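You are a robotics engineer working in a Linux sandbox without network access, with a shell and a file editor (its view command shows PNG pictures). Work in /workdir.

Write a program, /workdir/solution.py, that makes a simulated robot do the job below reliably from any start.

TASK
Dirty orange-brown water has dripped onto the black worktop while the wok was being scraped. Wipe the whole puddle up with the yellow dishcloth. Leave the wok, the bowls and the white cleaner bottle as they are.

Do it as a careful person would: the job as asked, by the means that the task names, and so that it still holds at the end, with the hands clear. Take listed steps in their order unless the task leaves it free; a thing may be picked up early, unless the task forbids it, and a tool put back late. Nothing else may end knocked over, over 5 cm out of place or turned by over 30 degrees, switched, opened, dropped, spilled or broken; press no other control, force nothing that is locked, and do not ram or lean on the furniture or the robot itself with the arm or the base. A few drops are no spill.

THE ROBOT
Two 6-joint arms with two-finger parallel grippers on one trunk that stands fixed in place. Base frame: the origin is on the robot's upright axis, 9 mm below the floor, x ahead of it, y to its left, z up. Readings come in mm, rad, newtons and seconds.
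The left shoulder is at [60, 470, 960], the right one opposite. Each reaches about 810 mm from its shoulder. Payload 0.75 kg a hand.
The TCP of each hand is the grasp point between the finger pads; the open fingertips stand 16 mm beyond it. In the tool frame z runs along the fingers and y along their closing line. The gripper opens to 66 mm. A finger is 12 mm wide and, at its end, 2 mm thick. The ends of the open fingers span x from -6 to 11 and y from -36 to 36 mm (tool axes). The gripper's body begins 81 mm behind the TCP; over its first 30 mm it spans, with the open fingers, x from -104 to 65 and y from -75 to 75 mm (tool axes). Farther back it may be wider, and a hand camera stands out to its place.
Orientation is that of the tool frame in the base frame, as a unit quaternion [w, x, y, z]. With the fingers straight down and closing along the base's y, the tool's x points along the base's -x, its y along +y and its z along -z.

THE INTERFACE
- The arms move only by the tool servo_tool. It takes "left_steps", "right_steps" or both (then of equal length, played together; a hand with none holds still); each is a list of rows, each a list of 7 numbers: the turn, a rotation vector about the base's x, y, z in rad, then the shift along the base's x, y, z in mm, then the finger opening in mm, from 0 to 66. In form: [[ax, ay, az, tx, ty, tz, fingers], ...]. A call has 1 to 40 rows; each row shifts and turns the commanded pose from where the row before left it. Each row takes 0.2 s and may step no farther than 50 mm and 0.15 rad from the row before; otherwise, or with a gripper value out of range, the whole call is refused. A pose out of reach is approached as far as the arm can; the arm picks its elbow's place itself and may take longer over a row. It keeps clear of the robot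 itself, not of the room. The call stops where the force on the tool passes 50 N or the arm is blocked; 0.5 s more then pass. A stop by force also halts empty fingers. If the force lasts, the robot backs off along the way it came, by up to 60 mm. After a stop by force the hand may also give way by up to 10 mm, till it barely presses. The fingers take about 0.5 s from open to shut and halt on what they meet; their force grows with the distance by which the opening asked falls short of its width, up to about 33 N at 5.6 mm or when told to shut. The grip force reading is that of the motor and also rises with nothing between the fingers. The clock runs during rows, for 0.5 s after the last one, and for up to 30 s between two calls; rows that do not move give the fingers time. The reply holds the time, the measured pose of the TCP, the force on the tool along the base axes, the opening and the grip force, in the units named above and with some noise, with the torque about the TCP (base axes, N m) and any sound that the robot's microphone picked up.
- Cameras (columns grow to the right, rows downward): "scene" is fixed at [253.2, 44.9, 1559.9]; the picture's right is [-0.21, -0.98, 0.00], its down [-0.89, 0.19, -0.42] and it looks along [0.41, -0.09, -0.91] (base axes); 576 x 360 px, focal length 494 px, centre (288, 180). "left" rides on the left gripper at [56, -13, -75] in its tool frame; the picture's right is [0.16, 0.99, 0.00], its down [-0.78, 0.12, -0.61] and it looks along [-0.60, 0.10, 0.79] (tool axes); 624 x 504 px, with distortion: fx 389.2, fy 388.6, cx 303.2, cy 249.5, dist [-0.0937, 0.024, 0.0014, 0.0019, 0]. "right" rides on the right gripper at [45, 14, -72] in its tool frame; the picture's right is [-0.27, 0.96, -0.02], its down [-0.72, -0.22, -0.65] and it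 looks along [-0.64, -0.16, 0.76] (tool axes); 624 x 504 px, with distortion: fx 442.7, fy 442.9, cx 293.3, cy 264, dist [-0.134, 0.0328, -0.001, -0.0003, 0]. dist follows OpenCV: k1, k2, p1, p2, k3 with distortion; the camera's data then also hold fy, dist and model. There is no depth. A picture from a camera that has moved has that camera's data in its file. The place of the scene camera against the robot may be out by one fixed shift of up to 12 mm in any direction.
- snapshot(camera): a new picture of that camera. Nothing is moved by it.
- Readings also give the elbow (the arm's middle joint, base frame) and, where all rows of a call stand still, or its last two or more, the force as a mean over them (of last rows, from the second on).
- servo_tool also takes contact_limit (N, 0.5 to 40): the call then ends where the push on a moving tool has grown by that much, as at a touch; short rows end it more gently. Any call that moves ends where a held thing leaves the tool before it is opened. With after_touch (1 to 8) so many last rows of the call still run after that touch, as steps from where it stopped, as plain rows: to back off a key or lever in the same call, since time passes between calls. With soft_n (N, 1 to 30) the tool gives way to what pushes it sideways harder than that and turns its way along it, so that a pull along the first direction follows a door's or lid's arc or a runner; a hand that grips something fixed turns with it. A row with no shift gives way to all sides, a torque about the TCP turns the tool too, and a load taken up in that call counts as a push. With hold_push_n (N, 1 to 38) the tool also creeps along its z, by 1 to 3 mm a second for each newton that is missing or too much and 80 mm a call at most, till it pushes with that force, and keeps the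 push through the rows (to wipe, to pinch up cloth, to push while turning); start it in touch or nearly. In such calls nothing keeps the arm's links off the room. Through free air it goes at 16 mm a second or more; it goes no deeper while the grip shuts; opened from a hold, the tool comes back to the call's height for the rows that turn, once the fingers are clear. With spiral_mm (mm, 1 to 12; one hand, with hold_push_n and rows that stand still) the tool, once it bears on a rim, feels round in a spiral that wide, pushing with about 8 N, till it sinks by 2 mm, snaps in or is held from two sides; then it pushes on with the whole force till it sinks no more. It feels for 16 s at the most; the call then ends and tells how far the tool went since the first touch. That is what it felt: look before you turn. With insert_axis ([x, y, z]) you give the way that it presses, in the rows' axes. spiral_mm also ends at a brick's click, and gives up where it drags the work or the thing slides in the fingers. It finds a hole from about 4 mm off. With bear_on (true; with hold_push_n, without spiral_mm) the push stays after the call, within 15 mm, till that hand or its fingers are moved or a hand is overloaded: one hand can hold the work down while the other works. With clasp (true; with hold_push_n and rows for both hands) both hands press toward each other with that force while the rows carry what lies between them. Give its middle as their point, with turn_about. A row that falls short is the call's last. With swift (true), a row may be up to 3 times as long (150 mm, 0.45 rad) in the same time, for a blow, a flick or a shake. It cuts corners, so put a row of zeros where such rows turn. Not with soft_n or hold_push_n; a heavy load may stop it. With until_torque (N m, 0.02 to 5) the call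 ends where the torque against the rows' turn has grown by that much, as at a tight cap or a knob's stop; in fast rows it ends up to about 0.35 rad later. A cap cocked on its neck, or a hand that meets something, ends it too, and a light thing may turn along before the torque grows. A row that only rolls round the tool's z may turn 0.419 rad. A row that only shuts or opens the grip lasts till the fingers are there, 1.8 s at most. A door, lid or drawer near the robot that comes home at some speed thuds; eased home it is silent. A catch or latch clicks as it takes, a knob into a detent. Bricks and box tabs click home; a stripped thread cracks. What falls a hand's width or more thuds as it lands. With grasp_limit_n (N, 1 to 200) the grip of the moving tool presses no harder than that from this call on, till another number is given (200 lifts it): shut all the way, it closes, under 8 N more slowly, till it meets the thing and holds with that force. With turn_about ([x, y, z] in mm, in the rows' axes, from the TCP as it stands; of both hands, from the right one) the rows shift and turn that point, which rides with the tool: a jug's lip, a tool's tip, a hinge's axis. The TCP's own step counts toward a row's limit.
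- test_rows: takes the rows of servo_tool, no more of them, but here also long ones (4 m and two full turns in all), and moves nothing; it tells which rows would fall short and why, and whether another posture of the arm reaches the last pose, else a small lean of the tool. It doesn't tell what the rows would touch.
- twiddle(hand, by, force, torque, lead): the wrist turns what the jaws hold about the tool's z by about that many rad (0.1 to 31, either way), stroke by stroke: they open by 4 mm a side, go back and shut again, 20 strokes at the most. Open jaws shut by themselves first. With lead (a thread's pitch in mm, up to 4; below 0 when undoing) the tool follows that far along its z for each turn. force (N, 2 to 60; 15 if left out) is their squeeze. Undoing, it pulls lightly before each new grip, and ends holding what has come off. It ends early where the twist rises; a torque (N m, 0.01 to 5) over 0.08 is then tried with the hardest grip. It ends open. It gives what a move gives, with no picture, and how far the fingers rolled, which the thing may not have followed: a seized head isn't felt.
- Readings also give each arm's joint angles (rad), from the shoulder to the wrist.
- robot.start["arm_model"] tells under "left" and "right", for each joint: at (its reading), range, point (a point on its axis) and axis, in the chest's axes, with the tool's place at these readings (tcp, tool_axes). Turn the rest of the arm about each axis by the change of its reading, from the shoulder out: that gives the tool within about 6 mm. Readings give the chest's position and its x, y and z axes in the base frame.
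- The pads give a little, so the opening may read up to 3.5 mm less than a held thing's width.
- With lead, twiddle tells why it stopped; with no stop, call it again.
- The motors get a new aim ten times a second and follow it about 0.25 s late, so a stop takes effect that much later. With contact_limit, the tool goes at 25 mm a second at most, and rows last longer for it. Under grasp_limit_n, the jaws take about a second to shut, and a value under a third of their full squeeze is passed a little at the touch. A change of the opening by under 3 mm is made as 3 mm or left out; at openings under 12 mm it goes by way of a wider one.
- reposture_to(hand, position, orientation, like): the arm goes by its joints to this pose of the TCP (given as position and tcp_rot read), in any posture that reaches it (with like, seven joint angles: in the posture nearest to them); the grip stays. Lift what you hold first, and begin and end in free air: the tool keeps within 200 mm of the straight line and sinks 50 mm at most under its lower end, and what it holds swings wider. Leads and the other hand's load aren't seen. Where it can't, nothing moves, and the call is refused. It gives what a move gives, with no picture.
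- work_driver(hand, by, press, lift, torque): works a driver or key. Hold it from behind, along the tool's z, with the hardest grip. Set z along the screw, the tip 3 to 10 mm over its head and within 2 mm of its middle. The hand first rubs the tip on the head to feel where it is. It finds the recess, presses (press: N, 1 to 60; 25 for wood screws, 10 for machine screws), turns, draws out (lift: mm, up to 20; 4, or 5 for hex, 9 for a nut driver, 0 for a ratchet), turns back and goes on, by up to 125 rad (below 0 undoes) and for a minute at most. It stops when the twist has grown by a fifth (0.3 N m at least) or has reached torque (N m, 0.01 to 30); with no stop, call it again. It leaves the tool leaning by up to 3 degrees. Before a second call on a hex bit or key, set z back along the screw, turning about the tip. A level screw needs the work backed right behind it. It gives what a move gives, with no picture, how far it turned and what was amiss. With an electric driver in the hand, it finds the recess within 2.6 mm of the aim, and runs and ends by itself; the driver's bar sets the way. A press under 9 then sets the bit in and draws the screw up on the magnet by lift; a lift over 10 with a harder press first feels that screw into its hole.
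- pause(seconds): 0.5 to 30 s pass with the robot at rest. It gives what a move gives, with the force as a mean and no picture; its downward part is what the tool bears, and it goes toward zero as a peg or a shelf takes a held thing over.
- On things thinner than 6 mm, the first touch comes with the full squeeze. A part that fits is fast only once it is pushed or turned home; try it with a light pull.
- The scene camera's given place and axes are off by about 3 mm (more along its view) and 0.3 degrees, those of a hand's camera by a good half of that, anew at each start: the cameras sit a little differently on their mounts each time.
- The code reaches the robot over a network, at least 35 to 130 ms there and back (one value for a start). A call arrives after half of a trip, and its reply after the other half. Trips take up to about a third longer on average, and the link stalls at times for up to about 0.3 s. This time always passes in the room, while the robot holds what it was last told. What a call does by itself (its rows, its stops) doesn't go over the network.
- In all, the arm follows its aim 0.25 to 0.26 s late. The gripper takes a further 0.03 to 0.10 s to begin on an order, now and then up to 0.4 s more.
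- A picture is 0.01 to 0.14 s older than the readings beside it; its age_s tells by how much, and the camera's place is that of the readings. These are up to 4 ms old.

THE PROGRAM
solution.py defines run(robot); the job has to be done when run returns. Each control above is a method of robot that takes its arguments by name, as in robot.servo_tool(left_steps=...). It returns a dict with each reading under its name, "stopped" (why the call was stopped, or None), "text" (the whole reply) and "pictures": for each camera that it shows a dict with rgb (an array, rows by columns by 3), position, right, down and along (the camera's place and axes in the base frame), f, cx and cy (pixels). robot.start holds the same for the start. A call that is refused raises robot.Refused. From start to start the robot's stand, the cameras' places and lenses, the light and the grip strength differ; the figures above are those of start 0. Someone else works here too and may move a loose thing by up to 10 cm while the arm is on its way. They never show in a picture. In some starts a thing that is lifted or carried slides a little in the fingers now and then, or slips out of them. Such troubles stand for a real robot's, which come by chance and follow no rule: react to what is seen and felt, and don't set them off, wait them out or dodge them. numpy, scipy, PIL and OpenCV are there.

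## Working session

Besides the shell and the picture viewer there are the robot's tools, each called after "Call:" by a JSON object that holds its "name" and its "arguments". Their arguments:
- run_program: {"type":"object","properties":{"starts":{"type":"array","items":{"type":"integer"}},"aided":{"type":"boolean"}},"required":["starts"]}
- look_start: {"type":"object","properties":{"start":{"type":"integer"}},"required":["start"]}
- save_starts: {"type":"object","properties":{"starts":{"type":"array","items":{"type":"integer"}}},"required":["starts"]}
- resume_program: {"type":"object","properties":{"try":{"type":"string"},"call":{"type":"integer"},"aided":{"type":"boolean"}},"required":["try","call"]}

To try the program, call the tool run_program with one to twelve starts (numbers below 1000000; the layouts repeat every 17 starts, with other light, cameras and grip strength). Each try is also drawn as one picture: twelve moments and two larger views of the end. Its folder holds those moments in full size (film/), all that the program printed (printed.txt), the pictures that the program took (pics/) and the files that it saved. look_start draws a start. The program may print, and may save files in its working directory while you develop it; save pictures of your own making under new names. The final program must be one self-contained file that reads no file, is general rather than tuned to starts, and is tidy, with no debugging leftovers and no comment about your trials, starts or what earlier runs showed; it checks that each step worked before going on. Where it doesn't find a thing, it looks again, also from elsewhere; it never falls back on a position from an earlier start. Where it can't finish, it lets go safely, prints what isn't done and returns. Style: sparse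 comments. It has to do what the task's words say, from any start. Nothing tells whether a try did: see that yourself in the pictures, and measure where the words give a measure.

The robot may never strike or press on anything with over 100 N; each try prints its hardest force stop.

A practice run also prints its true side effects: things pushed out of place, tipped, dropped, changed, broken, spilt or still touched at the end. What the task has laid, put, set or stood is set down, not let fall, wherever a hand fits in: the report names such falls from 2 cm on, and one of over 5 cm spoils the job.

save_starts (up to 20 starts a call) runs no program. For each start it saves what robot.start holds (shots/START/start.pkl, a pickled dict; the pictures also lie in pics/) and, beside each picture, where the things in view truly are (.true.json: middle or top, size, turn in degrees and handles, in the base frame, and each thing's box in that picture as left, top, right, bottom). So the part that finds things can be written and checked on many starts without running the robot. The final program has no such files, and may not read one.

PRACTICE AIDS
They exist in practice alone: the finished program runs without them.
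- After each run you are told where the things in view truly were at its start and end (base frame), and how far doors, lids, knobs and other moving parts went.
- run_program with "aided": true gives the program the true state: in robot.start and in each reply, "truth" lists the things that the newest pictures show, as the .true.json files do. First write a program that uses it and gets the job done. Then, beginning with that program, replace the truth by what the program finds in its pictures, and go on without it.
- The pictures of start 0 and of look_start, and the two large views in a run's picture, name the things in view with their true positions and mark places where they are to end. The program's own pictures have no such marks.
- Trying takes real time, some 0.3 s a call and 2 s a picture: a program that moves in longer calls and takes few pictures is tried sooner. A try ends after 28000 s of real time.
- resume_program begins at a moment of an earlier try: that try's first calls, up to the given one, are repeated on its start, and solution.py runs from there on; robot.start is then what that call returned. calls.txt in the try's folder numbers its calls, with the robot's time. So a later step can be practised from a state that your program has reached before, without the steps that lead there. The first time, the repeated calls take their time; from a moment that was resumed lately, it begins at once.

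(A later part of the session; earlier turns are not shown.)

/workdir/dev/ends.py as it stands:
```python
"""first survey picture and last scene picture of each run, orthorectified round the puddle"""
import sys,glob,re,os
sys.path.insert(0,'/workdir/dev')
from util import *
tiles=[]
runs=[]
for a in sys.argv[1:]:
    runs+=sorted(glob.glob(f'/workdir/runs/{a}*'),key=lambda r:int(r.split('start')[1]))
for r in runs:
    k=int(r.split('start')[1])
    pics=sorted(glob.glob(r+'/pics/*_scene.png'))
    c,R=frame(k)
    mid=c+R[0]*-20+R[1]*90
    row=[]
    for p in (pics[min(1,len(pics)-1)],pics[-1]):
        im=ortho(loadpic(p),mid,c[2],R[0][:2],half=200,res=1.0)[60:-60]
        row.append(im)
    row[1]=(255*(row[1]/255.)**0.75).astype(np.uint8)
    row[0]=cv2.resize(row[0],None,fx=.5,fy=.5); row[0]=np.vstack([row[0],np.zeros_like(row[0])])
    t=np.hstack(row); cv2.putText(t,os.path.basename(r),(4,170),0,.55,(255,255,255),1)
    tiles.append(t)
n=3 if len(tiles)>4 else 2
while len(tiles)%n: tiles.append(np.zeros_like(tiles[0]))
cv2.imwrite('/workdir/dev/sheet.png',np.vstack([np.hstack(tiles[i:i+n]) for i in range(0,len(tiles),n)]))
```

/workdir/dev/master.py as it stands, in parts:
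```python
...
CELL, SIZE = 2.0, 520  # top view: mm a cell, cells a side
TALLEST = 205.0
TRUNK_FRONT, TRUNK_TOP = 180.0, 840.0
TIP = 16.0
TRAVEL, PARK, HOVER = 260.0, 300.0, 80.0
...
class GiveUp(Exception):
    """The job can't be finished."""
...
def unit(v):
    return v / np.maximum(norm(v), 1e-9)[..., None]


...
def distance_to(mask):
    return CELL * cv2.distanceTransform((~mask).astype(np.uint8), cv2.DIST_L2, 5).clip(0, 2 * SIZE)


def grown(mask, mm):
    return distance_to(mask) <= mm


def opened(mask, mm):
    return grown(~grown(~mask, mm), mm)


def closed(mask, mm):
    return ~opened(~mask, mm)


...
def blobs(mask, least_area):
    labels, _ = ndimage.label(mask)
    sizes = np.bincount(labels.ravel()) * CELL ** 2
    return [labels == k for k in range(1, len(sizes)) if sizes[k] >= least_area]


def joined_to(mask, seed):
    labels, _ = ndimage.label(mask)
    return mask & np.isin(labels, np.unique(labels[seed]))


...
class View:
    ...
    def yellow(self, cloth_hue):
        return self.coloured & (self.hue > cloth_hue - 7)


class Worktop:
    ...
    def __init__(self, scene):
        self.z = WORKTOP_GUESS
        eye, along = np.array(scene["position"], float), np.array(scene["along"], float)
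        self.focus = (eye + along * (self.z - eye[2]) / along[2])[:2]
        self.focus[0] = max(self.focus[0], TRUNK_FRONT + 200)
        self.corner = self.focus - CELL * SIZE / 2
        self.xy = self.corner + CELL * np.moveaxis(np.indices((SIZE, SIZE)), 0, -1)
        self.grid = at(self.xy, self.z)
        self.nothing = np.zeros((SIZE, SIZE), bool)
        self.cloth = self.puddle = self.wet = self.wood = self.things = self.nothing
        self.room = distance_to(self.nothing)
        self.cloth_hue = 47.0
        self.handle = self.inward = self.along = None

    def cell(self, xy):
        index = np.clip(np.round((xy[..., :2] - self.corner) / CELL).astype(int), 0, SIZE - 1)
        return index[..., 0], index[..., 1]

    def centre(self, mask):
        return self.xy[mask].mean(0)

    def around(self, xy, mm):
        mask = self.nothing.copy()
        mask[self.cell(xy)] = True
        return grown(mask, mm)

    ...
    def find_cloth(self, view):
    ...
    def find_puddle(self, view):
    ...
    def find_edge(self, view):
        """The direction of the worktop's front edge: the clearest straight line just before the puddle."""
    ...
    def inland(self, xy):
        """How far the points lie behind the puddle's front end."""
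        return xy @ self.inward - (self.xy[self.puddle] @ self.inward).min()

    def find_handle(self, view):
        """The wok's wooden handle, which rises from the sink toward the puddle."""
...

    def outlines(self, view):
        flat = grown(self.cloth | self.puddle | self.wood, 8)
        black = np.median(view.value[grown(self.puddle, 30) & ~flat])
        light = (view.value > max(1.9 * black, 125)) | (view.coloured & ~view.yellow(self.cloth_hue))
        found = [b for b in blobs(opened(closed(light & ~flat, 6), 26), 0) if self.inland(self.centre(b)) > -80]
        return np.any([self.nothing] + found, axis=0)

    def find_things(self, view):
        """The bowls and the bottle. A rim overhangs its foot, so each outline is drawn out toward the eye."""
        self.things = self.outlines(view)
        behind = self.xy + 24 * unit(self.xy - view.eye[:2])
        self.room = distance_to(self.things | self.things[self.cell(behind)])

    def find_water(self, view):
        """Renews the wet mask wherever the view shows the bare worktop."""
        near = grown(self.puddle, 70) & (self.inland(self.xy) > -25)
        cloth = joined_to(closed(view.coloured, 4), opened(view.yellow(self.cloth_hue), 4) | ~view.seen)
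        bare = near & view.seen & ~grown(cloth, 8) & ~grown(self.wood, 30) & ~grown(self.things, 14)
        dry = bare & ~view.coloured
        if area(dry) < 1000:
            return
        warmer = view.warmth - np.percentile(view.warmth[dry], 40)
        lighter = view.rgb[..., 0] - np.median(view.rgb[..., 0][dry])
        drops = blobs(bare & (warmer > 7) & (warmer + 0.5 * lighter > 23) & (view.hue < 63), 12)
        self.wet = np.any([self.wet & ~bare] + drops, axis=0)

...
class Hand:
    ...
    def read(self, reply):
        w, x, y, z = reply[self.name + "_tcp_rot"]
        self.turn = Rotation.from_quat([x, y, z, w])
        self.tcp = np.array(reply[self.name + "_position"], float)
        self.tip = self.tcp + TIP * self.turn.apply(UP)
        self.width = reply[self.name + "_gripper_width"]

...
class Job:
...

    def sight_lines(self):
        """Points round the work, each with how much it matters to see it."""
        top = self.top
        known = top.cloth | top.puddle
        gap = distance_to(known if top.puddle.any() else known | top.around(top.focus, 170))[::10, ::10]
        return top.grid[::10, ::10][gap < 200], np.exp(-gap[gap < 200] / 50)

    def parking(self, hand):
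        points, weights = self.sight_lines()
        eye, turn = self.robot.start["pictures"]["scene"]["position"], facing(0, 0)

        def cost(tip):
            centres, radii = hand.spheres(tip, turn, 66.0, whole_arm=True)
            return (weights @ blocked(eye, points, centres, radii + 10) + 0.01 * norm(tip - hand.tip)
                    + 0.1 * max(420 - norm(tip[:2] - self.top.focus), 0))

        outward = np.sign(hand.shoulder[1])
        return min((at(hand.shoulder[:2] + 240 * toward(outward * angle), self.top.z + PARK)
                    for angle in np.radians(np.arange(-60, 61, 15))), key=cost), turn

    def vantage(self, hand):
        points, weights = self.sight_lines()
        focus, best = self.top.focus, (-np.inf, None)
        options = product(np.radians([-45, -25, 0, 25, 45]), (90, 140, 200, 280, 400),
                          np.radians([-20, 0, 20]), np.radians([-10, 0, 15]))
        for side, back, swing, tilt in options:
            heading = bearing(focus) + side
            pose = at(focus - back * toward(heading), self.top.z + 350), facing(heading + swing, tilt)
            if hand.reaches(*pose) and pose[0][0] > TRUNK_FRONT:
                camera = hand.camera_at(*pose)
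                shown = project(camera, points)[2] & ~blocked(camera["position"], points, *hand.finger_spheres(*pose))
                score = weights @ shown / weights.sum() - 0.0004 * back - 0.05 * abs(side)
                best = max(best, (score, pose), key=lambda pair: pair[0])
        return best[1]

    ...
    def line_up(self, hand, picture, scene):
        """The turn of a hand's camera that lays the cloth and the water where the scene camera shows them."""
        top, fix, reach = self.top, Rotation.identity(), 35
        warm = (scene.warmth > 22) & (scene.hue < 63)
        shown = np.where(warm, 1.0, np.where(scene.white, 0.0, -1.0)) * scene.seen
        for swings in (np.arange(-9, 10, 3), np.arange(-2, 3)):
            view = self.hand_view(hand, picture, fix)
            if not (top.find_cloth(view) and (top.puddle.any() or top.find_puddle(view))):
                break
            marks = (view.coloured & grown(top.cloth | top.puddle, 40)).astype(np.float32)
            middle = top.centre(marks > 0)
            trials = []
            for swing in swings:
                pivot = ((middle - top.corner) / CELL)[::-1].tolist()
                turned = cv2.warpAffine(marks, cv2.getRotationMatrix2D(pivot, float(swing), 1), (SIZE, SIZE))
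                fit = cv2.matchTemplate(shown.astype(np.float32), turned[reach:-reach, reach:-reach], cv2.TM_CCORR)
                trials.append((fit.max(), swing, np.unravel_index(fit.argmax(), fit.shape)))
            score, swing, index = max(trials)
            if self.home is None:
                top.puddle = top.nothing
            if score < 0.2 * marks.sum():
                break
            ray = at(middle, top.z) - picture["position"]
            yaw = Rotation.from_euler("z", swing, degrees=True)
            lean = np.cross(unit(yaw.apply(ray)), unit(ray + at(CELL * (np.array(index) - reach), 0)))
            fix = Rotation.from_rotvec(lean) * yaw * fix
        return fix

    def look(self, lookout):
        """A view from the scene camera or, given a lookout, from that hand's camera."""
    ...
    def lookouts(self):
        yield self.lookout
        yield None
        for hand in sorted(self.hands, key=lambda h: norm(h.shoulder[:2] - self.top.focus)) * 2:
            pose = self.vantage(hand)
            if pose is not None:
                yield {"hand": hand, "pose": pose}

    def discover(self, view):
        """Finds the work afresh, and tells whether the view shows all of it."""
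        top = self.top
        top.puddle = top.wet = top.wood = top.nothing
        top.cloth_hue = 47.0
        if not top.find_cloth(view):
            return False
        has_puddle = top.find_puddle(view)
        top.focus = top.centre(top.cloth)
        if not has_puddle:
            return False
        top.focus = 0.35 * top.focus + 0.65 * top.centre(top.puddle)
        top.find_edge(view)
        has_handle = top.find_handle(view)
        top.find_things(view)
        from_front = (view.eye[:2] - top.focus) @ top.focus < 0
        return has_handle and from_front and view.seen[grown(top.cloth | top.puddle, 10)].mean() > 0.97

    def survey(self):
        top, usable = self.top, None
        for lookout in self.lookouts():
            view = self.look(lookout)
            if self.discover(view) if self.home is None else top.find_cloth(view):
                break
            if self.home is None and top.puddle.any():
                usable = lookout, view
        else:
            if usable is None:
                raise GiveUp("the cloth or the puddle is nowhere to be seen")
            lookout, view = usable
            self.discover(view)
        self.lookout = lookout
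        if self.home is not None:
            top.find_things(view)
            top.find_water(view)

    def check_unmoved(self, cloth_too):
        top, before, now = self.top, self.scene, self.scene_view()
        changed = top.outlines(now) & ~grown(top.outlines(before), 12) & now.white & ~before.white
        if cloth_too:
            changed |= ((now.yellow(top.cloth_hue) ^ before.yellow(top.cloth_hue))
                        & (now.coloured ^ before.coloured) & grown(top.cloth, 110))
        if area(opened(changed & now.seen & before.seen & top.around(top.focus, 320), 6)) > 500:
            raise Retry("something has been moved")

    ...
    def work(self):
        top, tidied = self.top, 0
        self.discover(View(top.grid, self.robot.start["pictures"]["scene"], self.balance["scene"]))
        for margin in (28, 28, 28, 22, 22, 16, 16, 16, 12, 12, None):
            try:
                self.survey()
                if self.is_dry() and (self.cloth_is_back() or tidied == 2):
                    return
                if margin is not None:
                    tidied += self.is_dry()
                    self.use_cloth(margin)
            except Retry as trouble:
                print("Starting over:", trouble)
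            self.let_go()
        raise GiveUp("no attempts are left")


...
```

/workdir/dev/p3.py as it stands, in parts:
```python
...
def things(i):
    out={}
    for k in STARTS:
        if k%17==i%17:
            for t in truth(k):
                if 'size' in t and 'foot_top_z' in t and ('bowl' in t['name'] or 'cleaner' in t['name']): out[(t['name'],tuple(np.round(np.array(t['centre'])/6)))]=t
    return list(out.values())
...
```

View /workdir/dev/sheet.png

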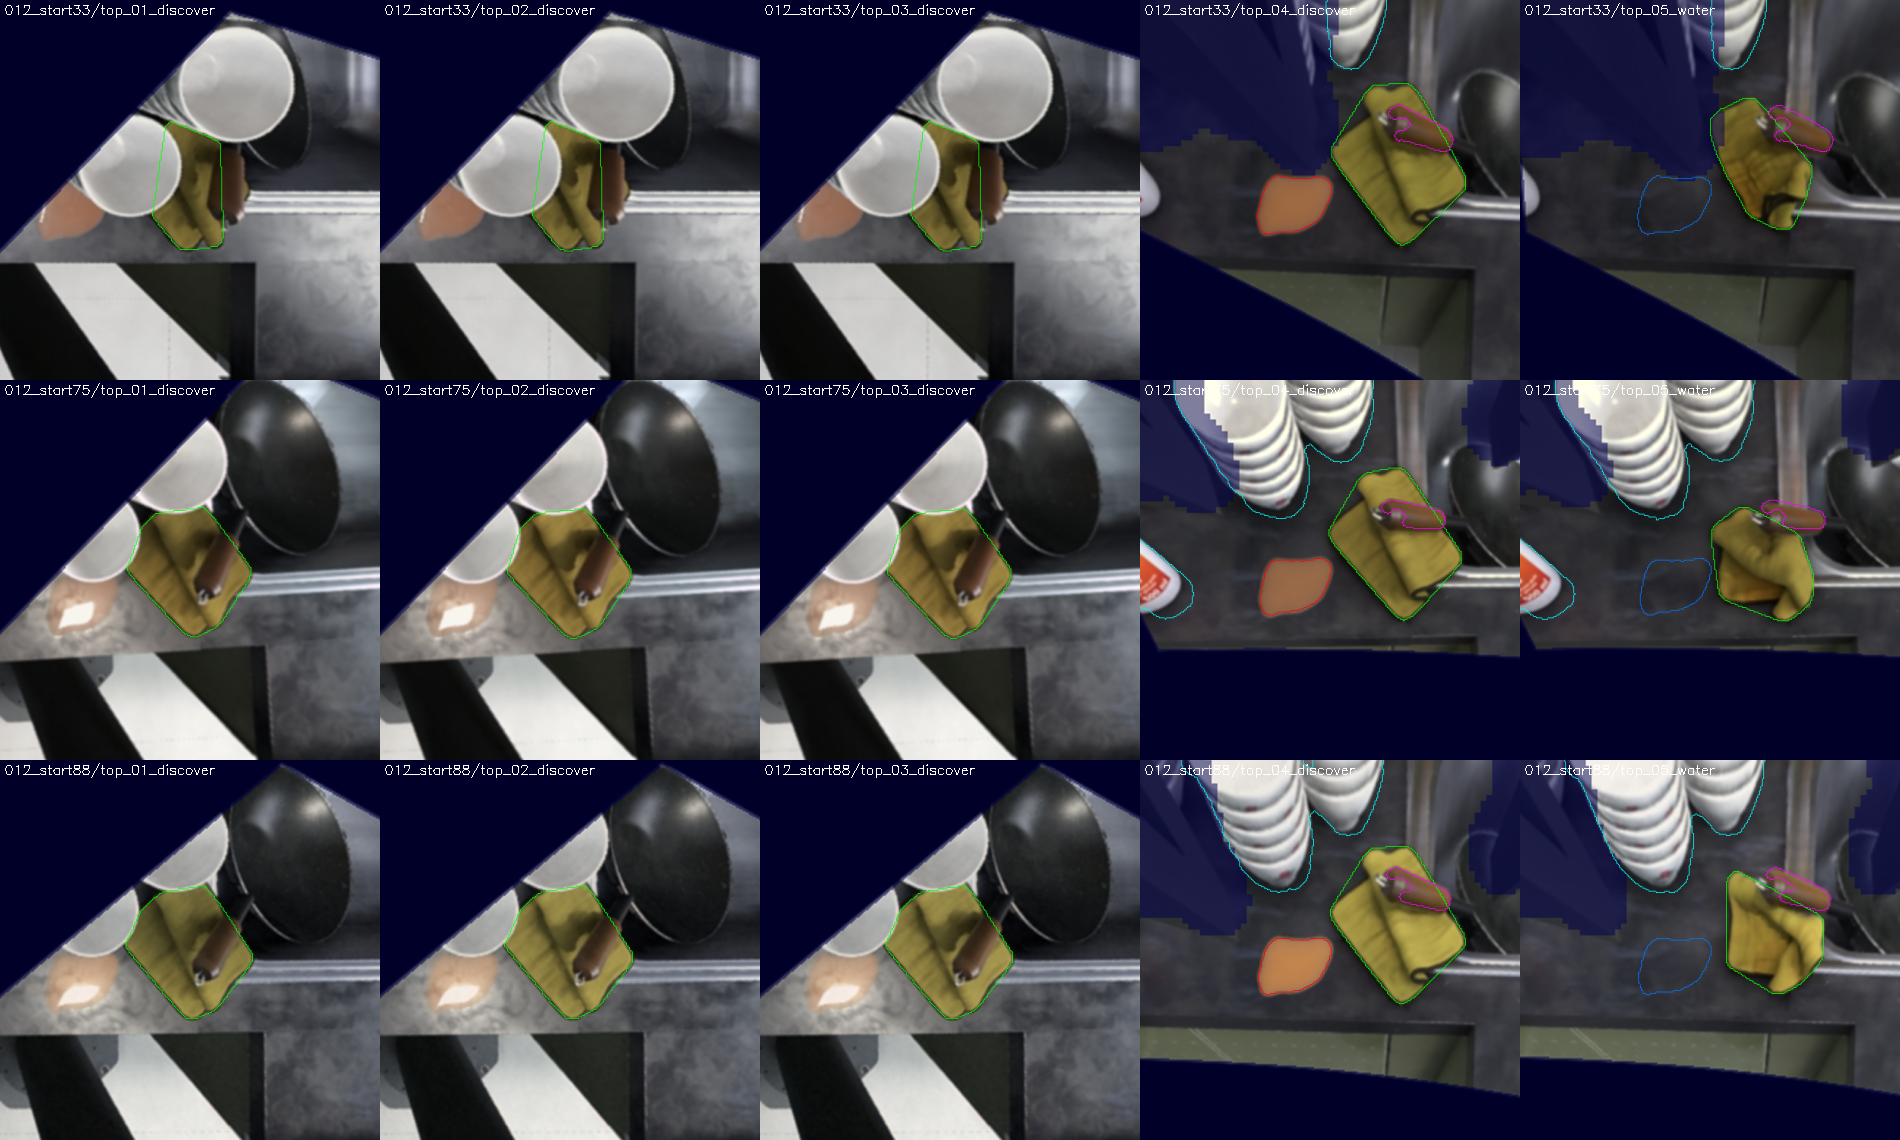

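```bash
cd /workdir && cat > dev/edit.py <<'EOF'
s=open('/workdir/dev/master.py').read()
def between(a,b,new):
    global s
    i=s.index(a); j=s.index(b,i)
    s=s[:i]+new+s[j:]
def rep(a,b):
    global s
    assert s.count(a)==1,(a,s.count(a))
    s=s.replace(a,b)
def save():
    open('/workdir/dev/master.py','w').write(s)
    open('/workdir/solution.py','w').write(s+open('/workdir/dev/hook.py').read())
EOF
cd dev && python3 - <<'EOF'
from edit import *
between("    def outlines(self, view):","    def find_water",'''    def outlines(self, view):
        flat = grown(self.cloth | self.puddle | self.wood, 8)
        black = np.median(view.value[grown(self.puddle, 30) & ~flat])
        light = (view.value > max(1.9 * black, 125)) | (view.coloured & ~view.yellow(self.cloth_hue))
        found = [b for b in blobs(opened(closed(light & ~flat, 6), 26), 0) if self.inland(self.centre(b)) > -80]
        found = np.any([self.nothing] + found, axis=0)
        shaded = opened(closed((view.value > 1.6 * black) & ~flat, 6), 12)
        return joined_to(found | (shaded & grown(found, 30) & (self.inland(self.xy) > -30)), found)

    def hidden(self, view):
        """The worktop behind and beyond the puddle that the view doesn't show."""
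        return ~view.seen & (self.inland(self.xy) > 0) & ((self.xy - self.centre(self.puddle)) @ self.along > -70)

    def find_things(self, view):
        """The bowls, the bottle and what may stand unseen. Rims overhang, so outlines are drawn toward the eye."""
        self.things = self.outlines(view) | self.hidden(view)
        behind = self.xy + 24 * unit(self.xy - view.eye[:2])
        self.room = distance_to(self.things | self.things[self.cell(behind)])

''')
between("    def sight_lines(self):","    def parking",'''    def sight_lines(self):
        """Points round the work, each with how much it matters to see it."""
        top = self.top
        if top.puddle.any():
            gap = np.minimum(distance_to(top.puddle), 3 * distance_to(top.cloth))
            gap += 3 * np.maximum(-top.inland(top.xy) - 40, 0)
        else:
            gap = distance_to(top.cloth | top.around(top.focus, 150))
        points, gap = top.grid[::10, ::10], gap[::10, ::10]
        return points[gap < 220], np.exp(-gap[gap < 220] / 60)

''')
rep("np.radians([-20, 0, 20]), np.radians([-10, 0, 15]))","np.radians([-30, -15, 0, 15, 30]), np.radians([-10, 0, 10, 20, 30]))")
rep("weights.sum() - 0.0004 * back - 0.05 * abs(side)","weights.sum() - 0.0002 * back - 0.03 * abs(side)")
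between("    def discover(self, view):","    def check_unmoved",'''    def discover(self, view):
        """Finds the work afresh, and rates from 0 to 1 how well the view shows it."""
        top = self.top
        top.puddle = top.wet = top.wood = top.nothing
        top.cloth_hue, top.handle = YELLOW, None
        if not top.find_cloth(view):
            return 0.0
        has_puddle = top.find_puddle(view)
        top.focus = top.centre(top.cloth)
        if not has_puddle:
            return 0.0
        top.focus = 0.35 * top.focus + 0.65 * top.centre(top.puddle)
        top.find_edge(view)
        has_handle = top.find_handle(view)
        top.find_things(view)
        from_front = (view.eye[:2] - top.focus) @ top.inward < 0
        whole = view.seen[grown(top.cloth | top.puddle, 10)].mean() > 0.97
        surroundings = min(distance_to(top.hidden(view))[top.puddle].min() / 90, 1)
        return np.mean([1, has_handle, from_front, whole, surroundings])

    def first_survey(self):
        best = (0.0, None, None)
        for lookout in self.lookouts():
            view = self.look(lookout)
            best = max(best, (self.discover(view), lookout, view), key=lambda entry: entry[0])
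            if best[0] == 1:
                break
        rating, self.lookout, view = best
        if not rating:
            raise GiveUp("the cloth or the puddle is nowhere to be seen")
        if rating < 1:
            self.discover(view)

    def survey(self):
        for lookout in self.lookouts():
            view = self.look(lookout)
            if self.top.find_cloth(view):
                self.top.find_things(view)
                self.top.find_water(view)
                return
        raise GiveUp("the cloth is nowhere to be seen")

''')
rep("        self.cloth_hue = 47.0\n","        self.cloth_hue = YELLOW\n")
rep("TALLEST = 205.0\n","TALLEST = 205.0\nYELLOW = 47.0  # hue in degrees\n")
rep("""                self.survey()
""","""                if self.home is None:
                    self.first_survey()
                else:
                    self.survey()
""")
rep("(28, 28, 28, 22, 22, 16, 16, 16, 12, 12, None)","(28, 28, 28, 24, 24, 20, 20, 20, 16, 16, None)")
save()
EOF
OMP_NUM_THREADS=1 OPENBLAS_NUM_THREADS=1 python3 p3.py 5 7 14 22 23 39 56 73 90
```

```text
5 1 edge 0 r short 13 grasp (-52,-5,-9,36) (-54,234,14,29)(-24,234,26,36)(-23,74,-33,43)(-84,233,2,22) gap 60 pot cleaner  0.2 0.6s
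7 1 edge 1 l short 12 grasp (-45,-3,-3,43) (-59,236,32,43)(-29,226,32,43)(-27,76,-27,36)(-89,235,20,36) gap 29 pot cleaner  0.2 0.8s
14 1 edge -1 l short 13 grasp (-42,-11,1,43) (-48,218,1,43)(-38,208,13,43)(-20,67,-22,43)(-78,218,-10,36) gap 41 rose-pattern 0.2 0.7s
22 1 edge 1 r short 12 grasp (-45,-7,27,29) (-48,242,27,29)(-18,242,27,36)(-16,82,-20,43)(-78,241,3,22) gap 60 pot cleaner  0.2 0.5s
23 1 edge 0 r short 13 grasp (-47,-9,8,43) (-58,220,44,22)(-28,221,32,36)(-27,61,-27,43)(-88,220,44,22) gap 19 rose-pattern 0.2 0.9s
39 1 edge 0 r short 13 grasp (-43,-5,-9,43) (-55,234,14,22)(-25,234,14,36)(-24,74,-21,43)(-85,234,2,22) gap 66 pot cleaner  0.2 0.6s
56 1 edge 0 r short 13 grasp (-33,-5,-9,43) (-45,234,14,29)(-15,234,26,36)(-14,64,-21,43)(-75,234,2,22) gap 60 pot cleaner  0.2 0.6s
73 1 edge 0 r short 12 grasp (-46,-3,-9,36) (-48,236,14,29)(-18,237,26,36)(-17,67,-33,43)(-78,236,2,22) gap 69 pot cleaner  0.2 0.6s
90 1 edge -0 r short 13 grasp (-56,-11,14,22) (-55,238,14,29)(-25,238,26,36)(-25,68,-33,43)(-85,238,2,22) gap 55 pot cleaner  0.2 0.5s
```

Call:
{"name": "run_program", "arguments": {"starts": [0,5,7,9,12,26,33]}}

```text
start 0: the program ran to its end; ended at 145 s after 66 calls; force stops 0; side effects: none; picture: runs/015_start0/film.png
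truly, at the start (base frame, mm): yellow dishcloth middle [634.0, -82.0, 769.0], its own corners [[530.0, -76.0, 762.0], [600.0, -170.0, 765.0], [739.0, -104.0, 765.0], [662.0, 8.0, 762.0]], 73% lying open; pot cleaner nozzle cap middle [667.0, 281.0, 938.0], turned -134.0 degrees; pot cleaner bottle middle [667.0, 281.0, 847.0], turned -134.0 degrees; rose-pattern rice bowl middle [732.0, 72.0, 855.0], turned 53.0 degrees; rose-pattern rice bowl middle [732.0, 72.0, 838.0], turned 173.0 degrees; rose-pattern rice bowl middle [732.0, 72.0, 821.0], turned -97.0 degrees; rose-pattern rice bowl middle [732.0, 72.0, 804.0], turned 173.0 degrees; rose-pattern rice bowl middle [732.0, 72.0, 787.0], turned 143.0 degrees
truly, at the end (base frame, mm): yellow dishcloth middle [599.0, -90.0, 771.0], its own corners [[525.0, -111.0, 762.0], [554.0, -157.0, 763.0], [685.0, -76.0, 762.0], [621.0, -46.0, 762.0]], 42% lying open; pot cleaner nozzle cap middle [667.0, 281.0, 938.0], turned -134.0 degrees
truly, parts that move: right pan cupboard door turns from 0 (shut) to 88 (open) degrees: 0 at the start, 0 to 0 on the way, 0 at the end
Starting over: the hand left its stroke
The puddle is wiped up.

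start 5: the program ran to its end; ended at 68 s after 29 calls; force stops 0; side effects: none; picture: runs/015_start5/film.png
truly, at the start (base frame, mm): yellow dishcloth middle [533.0, -787.0, 768.0], its own corners [[461.0, -712.0, 761.0], [449.0, -828.0, 764.0], [596.0, -875.0, 765.0], [616.0, -740.0, 761.0]], 73% lying open
truly, at the end (base frame, mm): yellow dishcloth middle [511.0, -767.0, 771.0], its own corners [[422.0, -780.0, 761.0], [460.0, -815.0, 775.0], [593.0, -787.0, 765.0], [560.0, -816.0, 763.0]], 43% lying open
The puddle is wiped up.

start 7: the program ran to its end; ended at 63 s after 25 calls; force stops 0; side effects: none; picture: runs/015_start7/film.png
truly, at the start (base frame, mm): yellow dishcloth middle [465.0, -29.0, 759.0], its own corners [[362.0, -43.0, 752.0], [448.0, -122.0, 755.0], [573.0, -31.0, 755.0], [476.0, 65.0, 752.0]], 73% lying open; pot cleaner nozzle cap middle [389.0, 305.0, 928.0], turned -73.0 degrees; pot cleaner bottle middle [389.0, 305.0, 837.0], turned -73.0 degrees; white soup bowl middle [574.0, 350.0, 849.0], turned 83.0 degrees; white soup bowl middle [574.0, 350.0, 832.0], turned -157.0 degrees; rose-pattern rice bowl middle [533.0, 140.0, 845.0], turned 64.0 degrees; white soup bowl middle [574.0, 350.0, 815.0], turned -67.0 degrees; rose-pattern rice bowl middle [533.0, 140.0, 828.0], turned -176.0 degrees; white soup bowl middle [574.0, 350.0, 798.0], turned -157.0 degrees; rose-pattern rice bowl middle [533.0, 140.0, 811.0], turned -86.0 degrees; white soup bowl middle [574.0, 350.0, 781.0], turned 173.0 degrees; rose-pattern rice bowl middle [533.0, 140.0, 794.0], turned -176.0 degrees; rose-pattern rice bowl middle [533.0, 140.0, 777.0], turned 154.0 degrees; glass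 bowl middle [657.0, 185.0, 845.0], turned 64.0 degrees; glass bowl middle [657.0, 185.0, 828.0], turned -176.0 degrees; glass bowl middle [657.0, 185.0, 811.0], turned -86.0 degrees
truly, at the end (base frame, mm): yellow dishcloth middle [439.0, -22.0, 760.0], its own corners [[355.0, -58.0, 775.0], [471.0, -80.0, 755.0], [543.0, 15.0, 752.0], [381.0, 46.0, 752.0]], 62% lying open; pot cleaner nozzle cap middle [389.0, 305.0, 928.0], turned -73.0 degrees; pot cleaner bottle middle [389.0, 305.0, 837.0], turned -73.0 degrees; white soup bowl middle [574.0, 350.0, 849.0], turned 83.0 degrees; white soup bowl middle [574.0, 350.0, 832.0], turned -157.0 degrees; white soup bowl middle [574.0, 350.0, 815.0], turned -67.0 degrees; white soup bowl middle [574.0, 350.0, 798.0], turned -157.0 degrees; white soup bowl middle [574.0, 350.0, 781.0], turned 173.0 degrees
truly, parts that move: right pan cupboard door turns from 0 (shut) to 88 (open) degrees: 0 at the start, 0 to 0 on the way, 0 at the end
The puddle is wiped up.

start 9: the program ran to its end; ended at 59 s after 25 calls; force stops 0; side effects: none; picture: runs/015_start9/film.png
truly, at the start (base frame, mm): yellow dishcloth middle [519.0, 423.0, 768.0], its own corners [[446.0, 349.0, 762.0], [563.0, 340.0, 765.0], [605.0, 488.0, 765.0], [470.0, 504.0, 762.0]], 73% lying open; pot cleaner nozzle cap middle [251.0, 618.0, 938.0], turned -13.0 degrees; rose-pattern rice bowl middle [451.0, 600.0, 855.0], turned 106.0 degrees; pot cleaner bottle middle [251.0, 618.0, 847.0], turned -13.0 degrees; rose-pattern rice bowl middle [451.0, 600.0, 838.0], turned -134.0 degrees; rose-pattern rice bowl middle [451.0, 600.0, 821.0], turned -44.0 degrees; rose-pattern rice bowl middle [451.0, 600.0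, 804.0], turned -134.0 degrees; rose-pattern rice bowl middle [451.0, 600.0, 787.0], turned -164.0 degrees; plain rice bowl middle [583.0, 590.0, 881.0], turned 72.0 degrees; plain rice bowl middle [583.0, 590.0, 863.0], turned -78.0 degrees; plain rice bowl middle [583.0, 590.0, 844.0], turned 72.0 degrees; plain rice bowl middle [583.0, 590.0, 826.0], turned 132.0 degrees; glass bowl middle [537.0, 710.0, 855.0], turned 102.0 degrees; plain rice bowl middle [583.0, 590.0, 807.0], turned 132.0 degrees; glass bowl middle [537.0, 710.0, 838.0], turned -138.0 degrees; plain rice bowl middle [583.0, 590.0, 789.0], turned 102.0 degrees
truly, at the end (base frame, mm): yellow dishcloth middle [490.0, 412.0, 772.0], its own corners [[463.0, 330.0, 781.0], [468.0, 390.0, 762.0], [531.0, 499.0, 762.0], [420.0, 418.0, 762.0]], 44% lying open; pot cleaner nozzle cap middle [251.0, 618.0, 938.0], turned -13.0 degrees; pot cleaner bottle middle [251.0, 618.0, 847.0], turned -13.0 degrees
The puddle is wiped up.

start 12: the program ran to its end; ended at 65 s after 26 calls; force stops 0; side effects: none; picture: runs/015_start12/film.png
truly, at the start (base frame, mm): yellow dishcloth middle [421.0, -114.0, 761.0], its own corners [[316.0, -116.0, 755.0], [394.0, -204.0, 758.0], [528.0, -128.0, 758.0], [443.0, -22.0, 755.0]], 73% lying open; pot cleaner nozzle cap middle [376.0, 196.0, 931.0], turned -55.0 degrees; pot cleaner bottle middle [376.0, 196.0, 840.0], turned -55.0 degrees; rose-pattern rice bowl middle [507.0, 46.0, 848.0], turned 57.0 degrees; rose-pattern rice bowl middle [507.0, 46.0, 831.0], turned 177.0 degrees; rose-pattern rice bowl middle [507.0, 46.0, 814.0], turned -93.0 degrees; rose-pattern rice bowl middle [507.0, 46.0, 797.0], turned 177.0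 degrees; plain rice bowl middle [584.0, -40.0, 874.0], turned 27.0 degrees; plain rice bowl middle [584.0, -40.0, 856.0], turned -123.0 degrees; rose-pattern rice bowl middle [507.0, 46.0, 780.0], turned 147.0 degrees; plain rice bowl middle [584.0, -40.0, 837.0], turned 27.0 degrees; white soup bowl middle [573.0, 263.0, 852.0], turned 49.0 degrees; plain rice bowl middle [584.0, -40.0, 819.0], turned 87.0 degrees; white soup bowl middle [573.0, 263.0, 835.0], turned 169.0 degrees; plain rice bowl middle [584.0, -40.0, 800.0], turned 87.0 degrees; white soup bowl middle [573.0, 263.0, 818.0], turned -101.0 degrees
truly, at the end (base frame, mm): yellow dishcloth middle [403.0, -104.0, 763.0], its own corners [[317.0, -138.0, 755.0], [396.0, -194.0, 758.0], [511.0, -92.0, 755.0], [375.0, -13.0, 754.0]], 69% lying open; pot cleaner nozzle cap middle [376.0, 196.0, 931.0], turned -55.0 degrees; pot cleaner bottle middle [376.0, 196.0, 840.0], turned -55.0 degrees; spray bottle trigger middle [475.0, -745.0, 977.0], turned to -0.0 degrees (shut 0.0, open 20.0); tap spout middle [640.0, -496.0, 1024.0], turned to 0.0 degrees (shut 0.0, open 45.0); white soup bowl middle [573.0, 263.0, 852.0], turned 49.0 degrees; white soup bowl middle [573.0, 263.0, 835.0], turned 169.0 degrees; white soup bowl middle [573.0, 263.0, 818.0], turned -101.0 degrees; white soup bowl middle [573.0, 263.0, 801.0], turned 169.0 degrees; spray bottle middle [466.0, -781.0, 887.0], turned -104.0 degrees; white soup bowl middle [573.0, 263.0, 784.0], turned 139.0 degrees
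truly, parts that move: spray bottle trigger turns from 0 (shut) to 20 (open) degrees: -0 at the start, -0 to -0 on the way, -0 at the end; tap spout turns from 0 (shut) to 45 (open) degrees: 0 at the start, 0 to 0 on the way, 0 at the end
The puddle is wiped up.

start 26: the program ran to its end; ended at 63 s after 26 calls; force stops 0; side effects: none; picture: runs/015_start26/film.png
truly, at the start (base frame, mm): yellow dishcloth middle [519.0, 423.0, 768.0], its own corners [[446.0, 349.0, 762.0], [563.0, 340.0, 765.0], [605.0, 488.0, 765.0], [470.0, 504.0, 762.0]], 73% lying open; pot cleaner nozzle cap middle [251.0, 618.0, 938.0], turned -13.0 degrees; rose-pattern rice bowl middle [451.0, 601.0, 855.0], turned 106.0 degrees; rose-pattern rice bowl middle [451.0, 601.0, 838.0], turned -134.0 degrees; rose-pattern rice bowl middle [451.0, 601.0, 821.0], turned -44.0 degrees; pot cleaner bottle middle [251.0, 618.0, 847.0], turned -13.0 degrees; rose-pattern rice bowl middle [451.0, 601.0, 804.0], turned -134.0 degrees; plain rice bowl middle [583.0, 591.0, 881.0], turned 72.0 degrees; rose-pattern rice bowl middle [451.0, 601.0, 787.0], turned -164.0 degrees; plain rice bowl middle [583.0, 591.0, 863.0], turned -78.0 degrees; plain rice bowl middle [583.0, 591.0, 844.0], turned 72.0 degrees; plain rice bowl middle [583.0, 591.0, 826.0], turned 132.0 degrees; plain rice bowl middle [583.0, 591.0, 807.0], turned 132.0 degrees; plain rice bowl middle [583.0, 591.0, 789.0], turned 102.0 degrees; glass bowl middle [537.0, 710.0, 855.0], turned 102.0 degrees; glass bowl middle [537.0, 710.0, 838.0], turned -138.0 degrees
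truly, at the end (base frame, mm): yellow dishcloth middle [489.0, 412.0, 774.0], its own corners [[484.0, 327.0, 773.0], [488.0, 395.0, 763.0], [473.0, 507.0, 762.0], [460.0, 469.0, 761.0]], 39% lying open; pot cleaner nozzle cap middle [251.0, 618.0, 938.0], turned -13.0 degrees; pot cleaner bottle middle [251.0, 618.0, 847.0], turned -13.0 degrees
The puddle is wiped up.

start 33: the program ran to its end; ended at 84 s after 41 calls; force stops 0; side effects: none; picture: runs/015_start33/film.png
truly, at the start (base frame, mm): yellow dishcloth middle [486.0, -39.0, 766.0], its own corners [[382.0, -46.0, 759.0], [463.0, -130.0, 762.0], [593.0, -48.0, 762.0], [503.0, 54.0, 759.0]], 73% lying open; pot cleaner nozzle cap middle [440.0, 327.0, 935.0], turned -111.0 degrees; pot cleaner bottle middle [440.0, 327.0, 844.0], turned -111.0 degrees; rose-pattern rice bowl middle [553.0, 122.0, 852.0], turned 64.0 degrees; rose-pattern rice bowl middle [553.0, 122.0, 835.0], turned -176.0 degrees; rose-pattern rice bowl middle [553.0, 122.0, 818.0], turned -86.0 degrees; rose-pattern rice bowl middle [553.0, 122.0, 801.0], turned -176.0 degrees; rose-pattern rice bowl middle [553.0, 122.0, 784.0], turned 154.0 degrees; plain rice bowl middle [645.0, 43.0, 879.0], turned 30.0 degrees; plain rice bowl middle [645.0, 43.0, 860.0], turned -120.0 degrees; plain rice bowl middle [645.0, 43.0, 842.0], turned 30.0 degrees; plain rice bowl middle [645.0, 43.0, 823.0], turned 90.0 degrees; black wok middle [557.0, -174.0, 703.0], turned 119.0 degrees; plain rice bowl middle [645.0, 43.0, 805.0], turned 90.0 degrees; plain rice bowl middle [645.0, 43.0, 786.0], turned 60.0 degrees; white soup bowl middle [636.0, 347.0, 856.0], turned 6.0 degrees
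truly, at the end (base frame, mm): yellow dishcloth middle [473.0, -15.0, 766.0], its own corners [[390.0, 12.0, 759.0], [487.0, -41.0, 759.0], [565.0, -29.0, 759.0], [518.0, 59.0, 761.0]], 52% lying open; pot cleaner nozzle cap middle [440.0, 327.0, 935.0], turned -111.0 degrees; pot cleaner bottle middle [440.0, 327.0, 844.0], turned -111.0 degrees; white soup bowl middle [636.0, 347.0, 856.0], turned 6.0 degrees; white soup bowl middle [636.0, 347.0, 839.0], turned 126.0 degrees; white soup bowl middle [636.0, 347.0, 822.0], turned -144.0 degrees; white soup bowl middle [636.0, 347.0, 805.0], turned 126.0 degrees
truly, parts that move: spray bottle trigger turns from 0 (shut) to 20 (open) degrees: -0 at the start, -0 to -0 on the way, -0 at the end
The puddle is wiped up.
```

```bash
cd /workdir && python3 dev/ends.py 015; grep -v bear_down runs/015_start0/log.txt | sed -E 's/ +/ /g' | cut -c1-170; grep -h -E "^(fix|discover|water|plan)" runs/015_start33/log.txt
```

```text
discover 1.0 cloth 24260.0 puddle 6016.0
 2.0 travel/look/first_survey l n= 6 tip [ 233. 298. 1057.] err [ 4. -3. 2.] rot [ 0. 0. -0.] F [10. -8. 3.] w 65.9 ht [117. 0.] 
 2.0 travel/look/first_survey r n= 6 tip [ 234. -296. 1058.] err [4. 4. 3.] rot [ 0. -0. 0.] F [ 7. 10. 4.] w 65.9 ht [64. 0.] 
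discover 1.0 cloth 24408.0 puddle 6008.0
plan right [589. -92.] [ 5. 29.] inward -7.0
 6.4 move/take_cloth/use_cloth r n=16 tip [548. -95. 850.] err [-2. 0. 5.] rot [ 1. -0. 0.] F [3. 3. 5.] w 60.2 ht [ 6. 29.] 
 8.8 move/take_cloth/use_cloth r n= 8 tip [583. -95. 774.] err [-6. -3. -1.] rot [0. 0. 0.] F [-17. -14. 5.] w 60.2 ht [ 5. 29.] 
 10.6 move/take_cloth/use_cloth r n= 6 tip [588. -92. 771.] err [-1. -0. 21.] rot [ 0. -1. 1.] F [2. 2. 2.] w 60.2 ht [ 6. 30.] stopped in row 6 (right hand): the force o
 12.0 move/press/outer r n= 4 tip [590. -90. 772.] err [2. 1. 1.] rot [ 1. -2. 1.] F [4. 5. 5.] w 60.2 ht [ 7. 31.] 
 14.4 move/press/outer r n= 3 tip [592. -89. 771.] err [ 4. 3. 10.] rot [ 1. -3. 1.] F [-16. -14. 12.] w 6.7 ht [ 8. 32.] 
 18.8 move/slide/use_cloth r n=19 tip [586. 30. 776.] err [ 3. -0. 10.] rot [ 2. -1. 1.] F [-17. -18. 12.] w 6.4 ht [30. 45.] 
 20.8 move/let_go/work r n= 2 tip [584. 32. 776.] err [ 2. 2. 10.] rot [ 2. -1. 1.] F [1. 3. 0.] w 45.1 ht [31. 45.] 
 23.6 move/let_go/work r n=11 tip [ 518. -4. 1004.] err [ 6. 3. -31.] rot [-0. 1. 1.] F [-0. -0. -9.] w 45.4 ht [30. 42.] 
 26.4 travel/look/survey r n=10 tip [ 236. -295. 1058.] err [6. 5. 3.] rot [ 1. -2. 1.] F [8. 9. 5.] w 65.9 ht [27. 2.] 
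water 6288.0 cloth 13992.0 [623. -21.] home [646. -82.]
plan left [588. -11.] [-63. 43.] inward -7.0
 31.1 move/take_cloth/use_cloth l n=18 tip [567. 38. 839.] err [ 4. 1. -1.] rot [ 0. 1. -0.] F [-4. 4. 6.] w 60.2 ht [-64. 43.] 
 33.5 move/take_cloth/use_cloth l n= 8 tip [592. -12. 786.] err [ 5. -0. 4.] rot [-0. 0. 0.] F [-21. 16. 9.] w 60.2 ht [-64. 43.] 
 35.0 move/take_cloth/use_cloth l n= 6 tip [595. -14. 786.] err [ 7. -3. 29.] rot [-1. 0. 0.] F [-6. 4. 0.] w 60.2 ht [-64. 44.] stopped in row 4 (left hand): the force o
 36.4 move/press/outer l n= 4 tip [595. -15. 788.] err [ 1. -1. 2.] rot [-2. -0. 0.] F [-10. 8. 7.] w 60.2 ht [-63. 45.] 
 39.2 move/press/outer l n= 3 tip [598. -18. 782.] err [ 3. -3. 5.] rot [-2. -1. 0.] F [-18. 14. 12.] w 8.0 ht [-63. 46.] 
 41.4 move/slide/wipe l n= 7 tip [590. -11. 784.] err [2. 0. 2.] rot [-2. -1. 0.] F [-5. 4. 6.] w 7.7 ht [-63. 45.] 
 42.8 move/press/outer l n= 4 tip [591. -12. 782.] err [ 3. -1. -0.] rot [-2. -1. 0.] F [-12. 10. 10.] w 7.7 ht [-63. 45.] 
 44.1 move/press/outer l n= 4 tip [591. -12. 782.] err [ 3. -1. 11.] rot [-2. -1. 0.] F [-13. 10. 11.] w 7.7 ht [-63. 45.] 
 51.5 move/press/outer l n=34 tip [611. 148. 765.] err [ 2. -10. -6.] rot [ 1. -3. -1.] F [-14. 9. 9.] w 7.4 ht [ 8. 32.] 
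 52.8 move/let_go/work l n= 2 tip [613. 154. 766.] err [ 5. -3. 12.] rot [ 1. -3. -0.] F [-17. 11. 12.] w 45.1 ht [ 9. 32.] 
 55.5 move/let_go/work l n=11 tip [ 562. 144. 1019.] err [ 6. -2. -16.] rot [ 2. -1. 0.] F [-7. 7. -7.] w 45.4 ht [13. 30.] 
 58.0 travel/look/survey l n= 9 tip [ 277. 344. 1056.] err [ 8. -6. 1.] rot [ 1. -2. -0.] F [10. -7. 4.] w 65.9 ht [34. 2.] 
water 2964.0 cloth 14616.0 [650. 165.] home [646. -82.]
plan left [636. 144.] [ 9. 36.] inward -7.0
 62.5 move/take_cloth/use_cloth l n=17 tip [591. 134. 859.] err [ 1. -3. 2.] rot [ 1. -2. 0.] F [ 2. -3. 5.] w 60.2 ht [10. 38.] 
 65.1 move/take_cloth/use_cloth l n= 9 tip [636. 144. 790.] err [-1. -1. -2.] rot [ 1. -1. 0.] F [-19. 15. 4.] w 60.2 ht [11. 38.] 
 67.0 move/take_cloth/use_cloth l n= 6 tip [635. 144. 768.] err [-1. -0. 1.] rot [ 2. -1. 0.] F [ 2. -2. -2.] w 60.2 ht [11. 37.] stopped in row 6 (left hand): the force 
 68.4 move/press/outer l n= 4 tip [636. 144. 769.] err [0. 0. 0.] rot [ 1. -1. 0.] F [-0. 0. 4.] w 60.2 ht [11. 38.] 
 71.4 move/press/outer l n= 3 tip [641. 142. 766.] err [ 5. -2. 8.] rot [ 1. -2. 0.] F [-11. 10. 9.] w 10.6 ht [10. 38.] 
 77.0 move/slide/wipe l n=24 tip [605. 5. 777.] err [ 5. -2. 14.] rot [-2. -2. 0.] F [-18. 14. 12.] w 9.6 ht [-39. 39.] 
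 78.4 move/press/outer l n= 4 tip [606. 5. 777.] err [ 5. -2. 14.] rot [-2. -2. 0.] F [ 3. -4. 9.] w 9.6 ht [-39. 39.] 
 84.6 move/press/outer l n=28 tip [622. 142. 765.] err [ 4. -14. -1.] rot [ 1. -3. -2.] F [ 13. -16. 8.] w 9.0 ht [ 7. 39.] 
 85.6 move/press/outer l n= 2 tip [619. 155. 766.] err [ 5. -15. 11.] rot [ 1. -3. -2.] F [ 13. -16. 8.] w 9.0 ht [ 8. 40.] 
 87.6 move/press/outer l n= 7 tip [651. 138. 766.] err [ 4. -5. 11.] rot [ 1. -3. -1.] F [-20. 13. 10.] w 9.3 ht [ 9. 39.] 
 92.4 move/press/outer l n=21 tip [634. 8. 778.] err [13. 3. 22.] rot [-2. -3. 1.] F [-13. 14. 15.] w 8.6 ht [-37. 46.] 
 93.4 move/press/outer l n= 2 tip [624. 7. 778.] err [17. 5. 10.] rot [-2. -3. 1.] F [ 21. -13. 8.] w 8.6 ht [-38. 47.] 
 95.6 move/press/outer l n= 8 tip [589. 5. 775.] err [19. 4. 8.] rot [-2. -3. 1.] F [ 20. -12. 9.] w 8.6 ht [-38. 40.] 
 96.8 move/press/outer l n= 3 tip [569. 1. 775.] err [19. 4. 10.] rot [-2. -3. 1.] F [ 18. -12. 9.] w 8.6 ht [-38. 40.] 
 102.4 move/press/outer l n=25 tip [593. 146. 768.] err [ 5. -14. 3.] rot [-0. -4. -1.] F [-10. 5. 12.] w 8.6 ht [-5. 33.] 
 103.4 move/press/outer l n= 2 tip [590. 159. 768.] err [ 7. -15. 11.] rot [-0. -4. -1.] F [ 13. -14. 9.] w 8.6 ht [-4. 33.] 
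 105.0 move/press/outer l n= 5 tip [612. 153. 766.] err [ 3. -4. 8.] rot [ 1. -3. -1.] F [-18. 11. 10.] w 8.6 ht [10. 32.] 
 109.8 move/press/outer l n=21 tip [605. 14. 773.] err [14. 5. 17.] rot [-1. -3. 1.] F [-16. 19. 11.] w 8.3 ht [-25. 39.] 
 110.8 move/press/outer l n= 2 tip [594. 9. 772.] err [18. 6. 10.] rot [-1. -3. 1.] F [ 20. -15. 6.] w 8.3 ht [-25. 39.] 
 114.4 move/slide/use_cloth l n=15 tip [568. -58. 777.] err [6. 1. 6.] rot [-1. -2. 1.] F [-14. 18. 11.] w 8.3 ht [-38. 45.] 
water 0.0 cloth 14616.0 [650. 165.] home [646. -82.]
 115.7 move/let_go/work l n= 2 tip [568. -59. 777.] err [ 6. -1. 6.] rot [-1. -2. 0.] F [-17. 20. 8.] w 45.1 ht [-38. 45.] 
 118.5 move/let_go/work l n=11 tip [ 513. -11. 1005.] err [ 8. -3. -30.] rot [1. 0. 0.] F [ 2. -1. -8.] w 45.1 ht [-38. 42.] 
 121.3 travel/look/survey l n=11 tip [ 240. 295. 1058.] err [10. -6. 3.] rot [ 1. -2. -1.] F [ 8. -8. 4.] w 65.9 ht [24. 2.] 
water 0.0 cloth 15916.0 [569. -25.] home [646. -82.]
plan right [545. -36.] [41. 22.] inward -7.0
 125.8 move/take_cloth/use_cloth r n=17 tip [526. -52. 863.] err [4. 3. 2.] rot [ 2. -0. 1.] F [4. 4. 6.] w 60.2 ht [44. 23.] 
 128.4 move/take_cloth/use_cloth r n= 9 tip [546. -36. 783.] err [ 1. 1. -4.] rot [1. 0. 1.] F [-20. -17. 3.] w 60.2 ht [44. 23.] 
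 130.0 move/take_cloth/use_cloth r n= 6 tip [545. -36. 769.] err [1. 1. 7.] rot [1. 0. 1.] F [-12. -10. -1.] w 60.2 ht [44. 22.] stopped in row 5 (right hand): the force 
 131.4 move/press/outer r n= 4 tip [547. -34. 770.] err [2. 2. 1.] rot [ 1. -0. 1.] F [-2. -1. 5.] w 60.2 ht [44. 23.] 
 133.8 move/press/outer r n= 3 tip [550. -31. 769.] err [4. 5. 9.] rot [ 2. -1. 1.] F [-13. -12. 10.] w 9.3 ht [44. 24.] 
 137.8 move/slide/use_cloth r n=17 tip [ 599. -106. 774.] err [3. 6. 9.] rot [ 1. -2. 2.] F [1. 4. 8.] w 9.0 ht [19. 31.] 
 139.9 move/let_go/work r n= 2 tip [ 599. -106. 774.] err [ 3. 6. 10.] rot [ 1. -2. 2.] F [-6. -6. 2.] w 44.8 ht [20. 31.] 
 142.9 move/let_go/work r n=11 tip [ 551. -118. 1011.] err [ 8. 5. -24.] rot [-0. 1. 1.] F [-0. -1. -9.] w 45.1 ht [17. 28.] 
 145.3 travel/look/survey r n= 9 tip [ 278. -342. 1058.] err [10. 8. 3.] rot [ 0. -2. 1.] F [9. 7. 4.] w 65.9 ht [15. 2.] 
water 0.0 cloth 15736.0 [607. -89.] home [646. -82.]
discover 0.0 cloth 13676.0 puddle 0.0
discover 0.0 cloth 13756.0 puddle 0.0
discover 0.0 cloth 13716.0 puddle 0.0
fix [ 1.6  1.1 -4.5]
discover 0.8782084345817566 cloth 25696.0 puddle 6276.0
fix [ 4.5  0.5 -5.2]
discover 0.9821533203125 cloth 24576.0 puddle 6348.0
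fix [ 2.2  1.4 -4.8]
discover 1.0 cloth 25996.0 puddle 6336.0
plan left [448. -47.] [-10.  43.] inward -3.0
water 0.0 cloth 17208.0 [487.  -9.] home [505. -43.]
```

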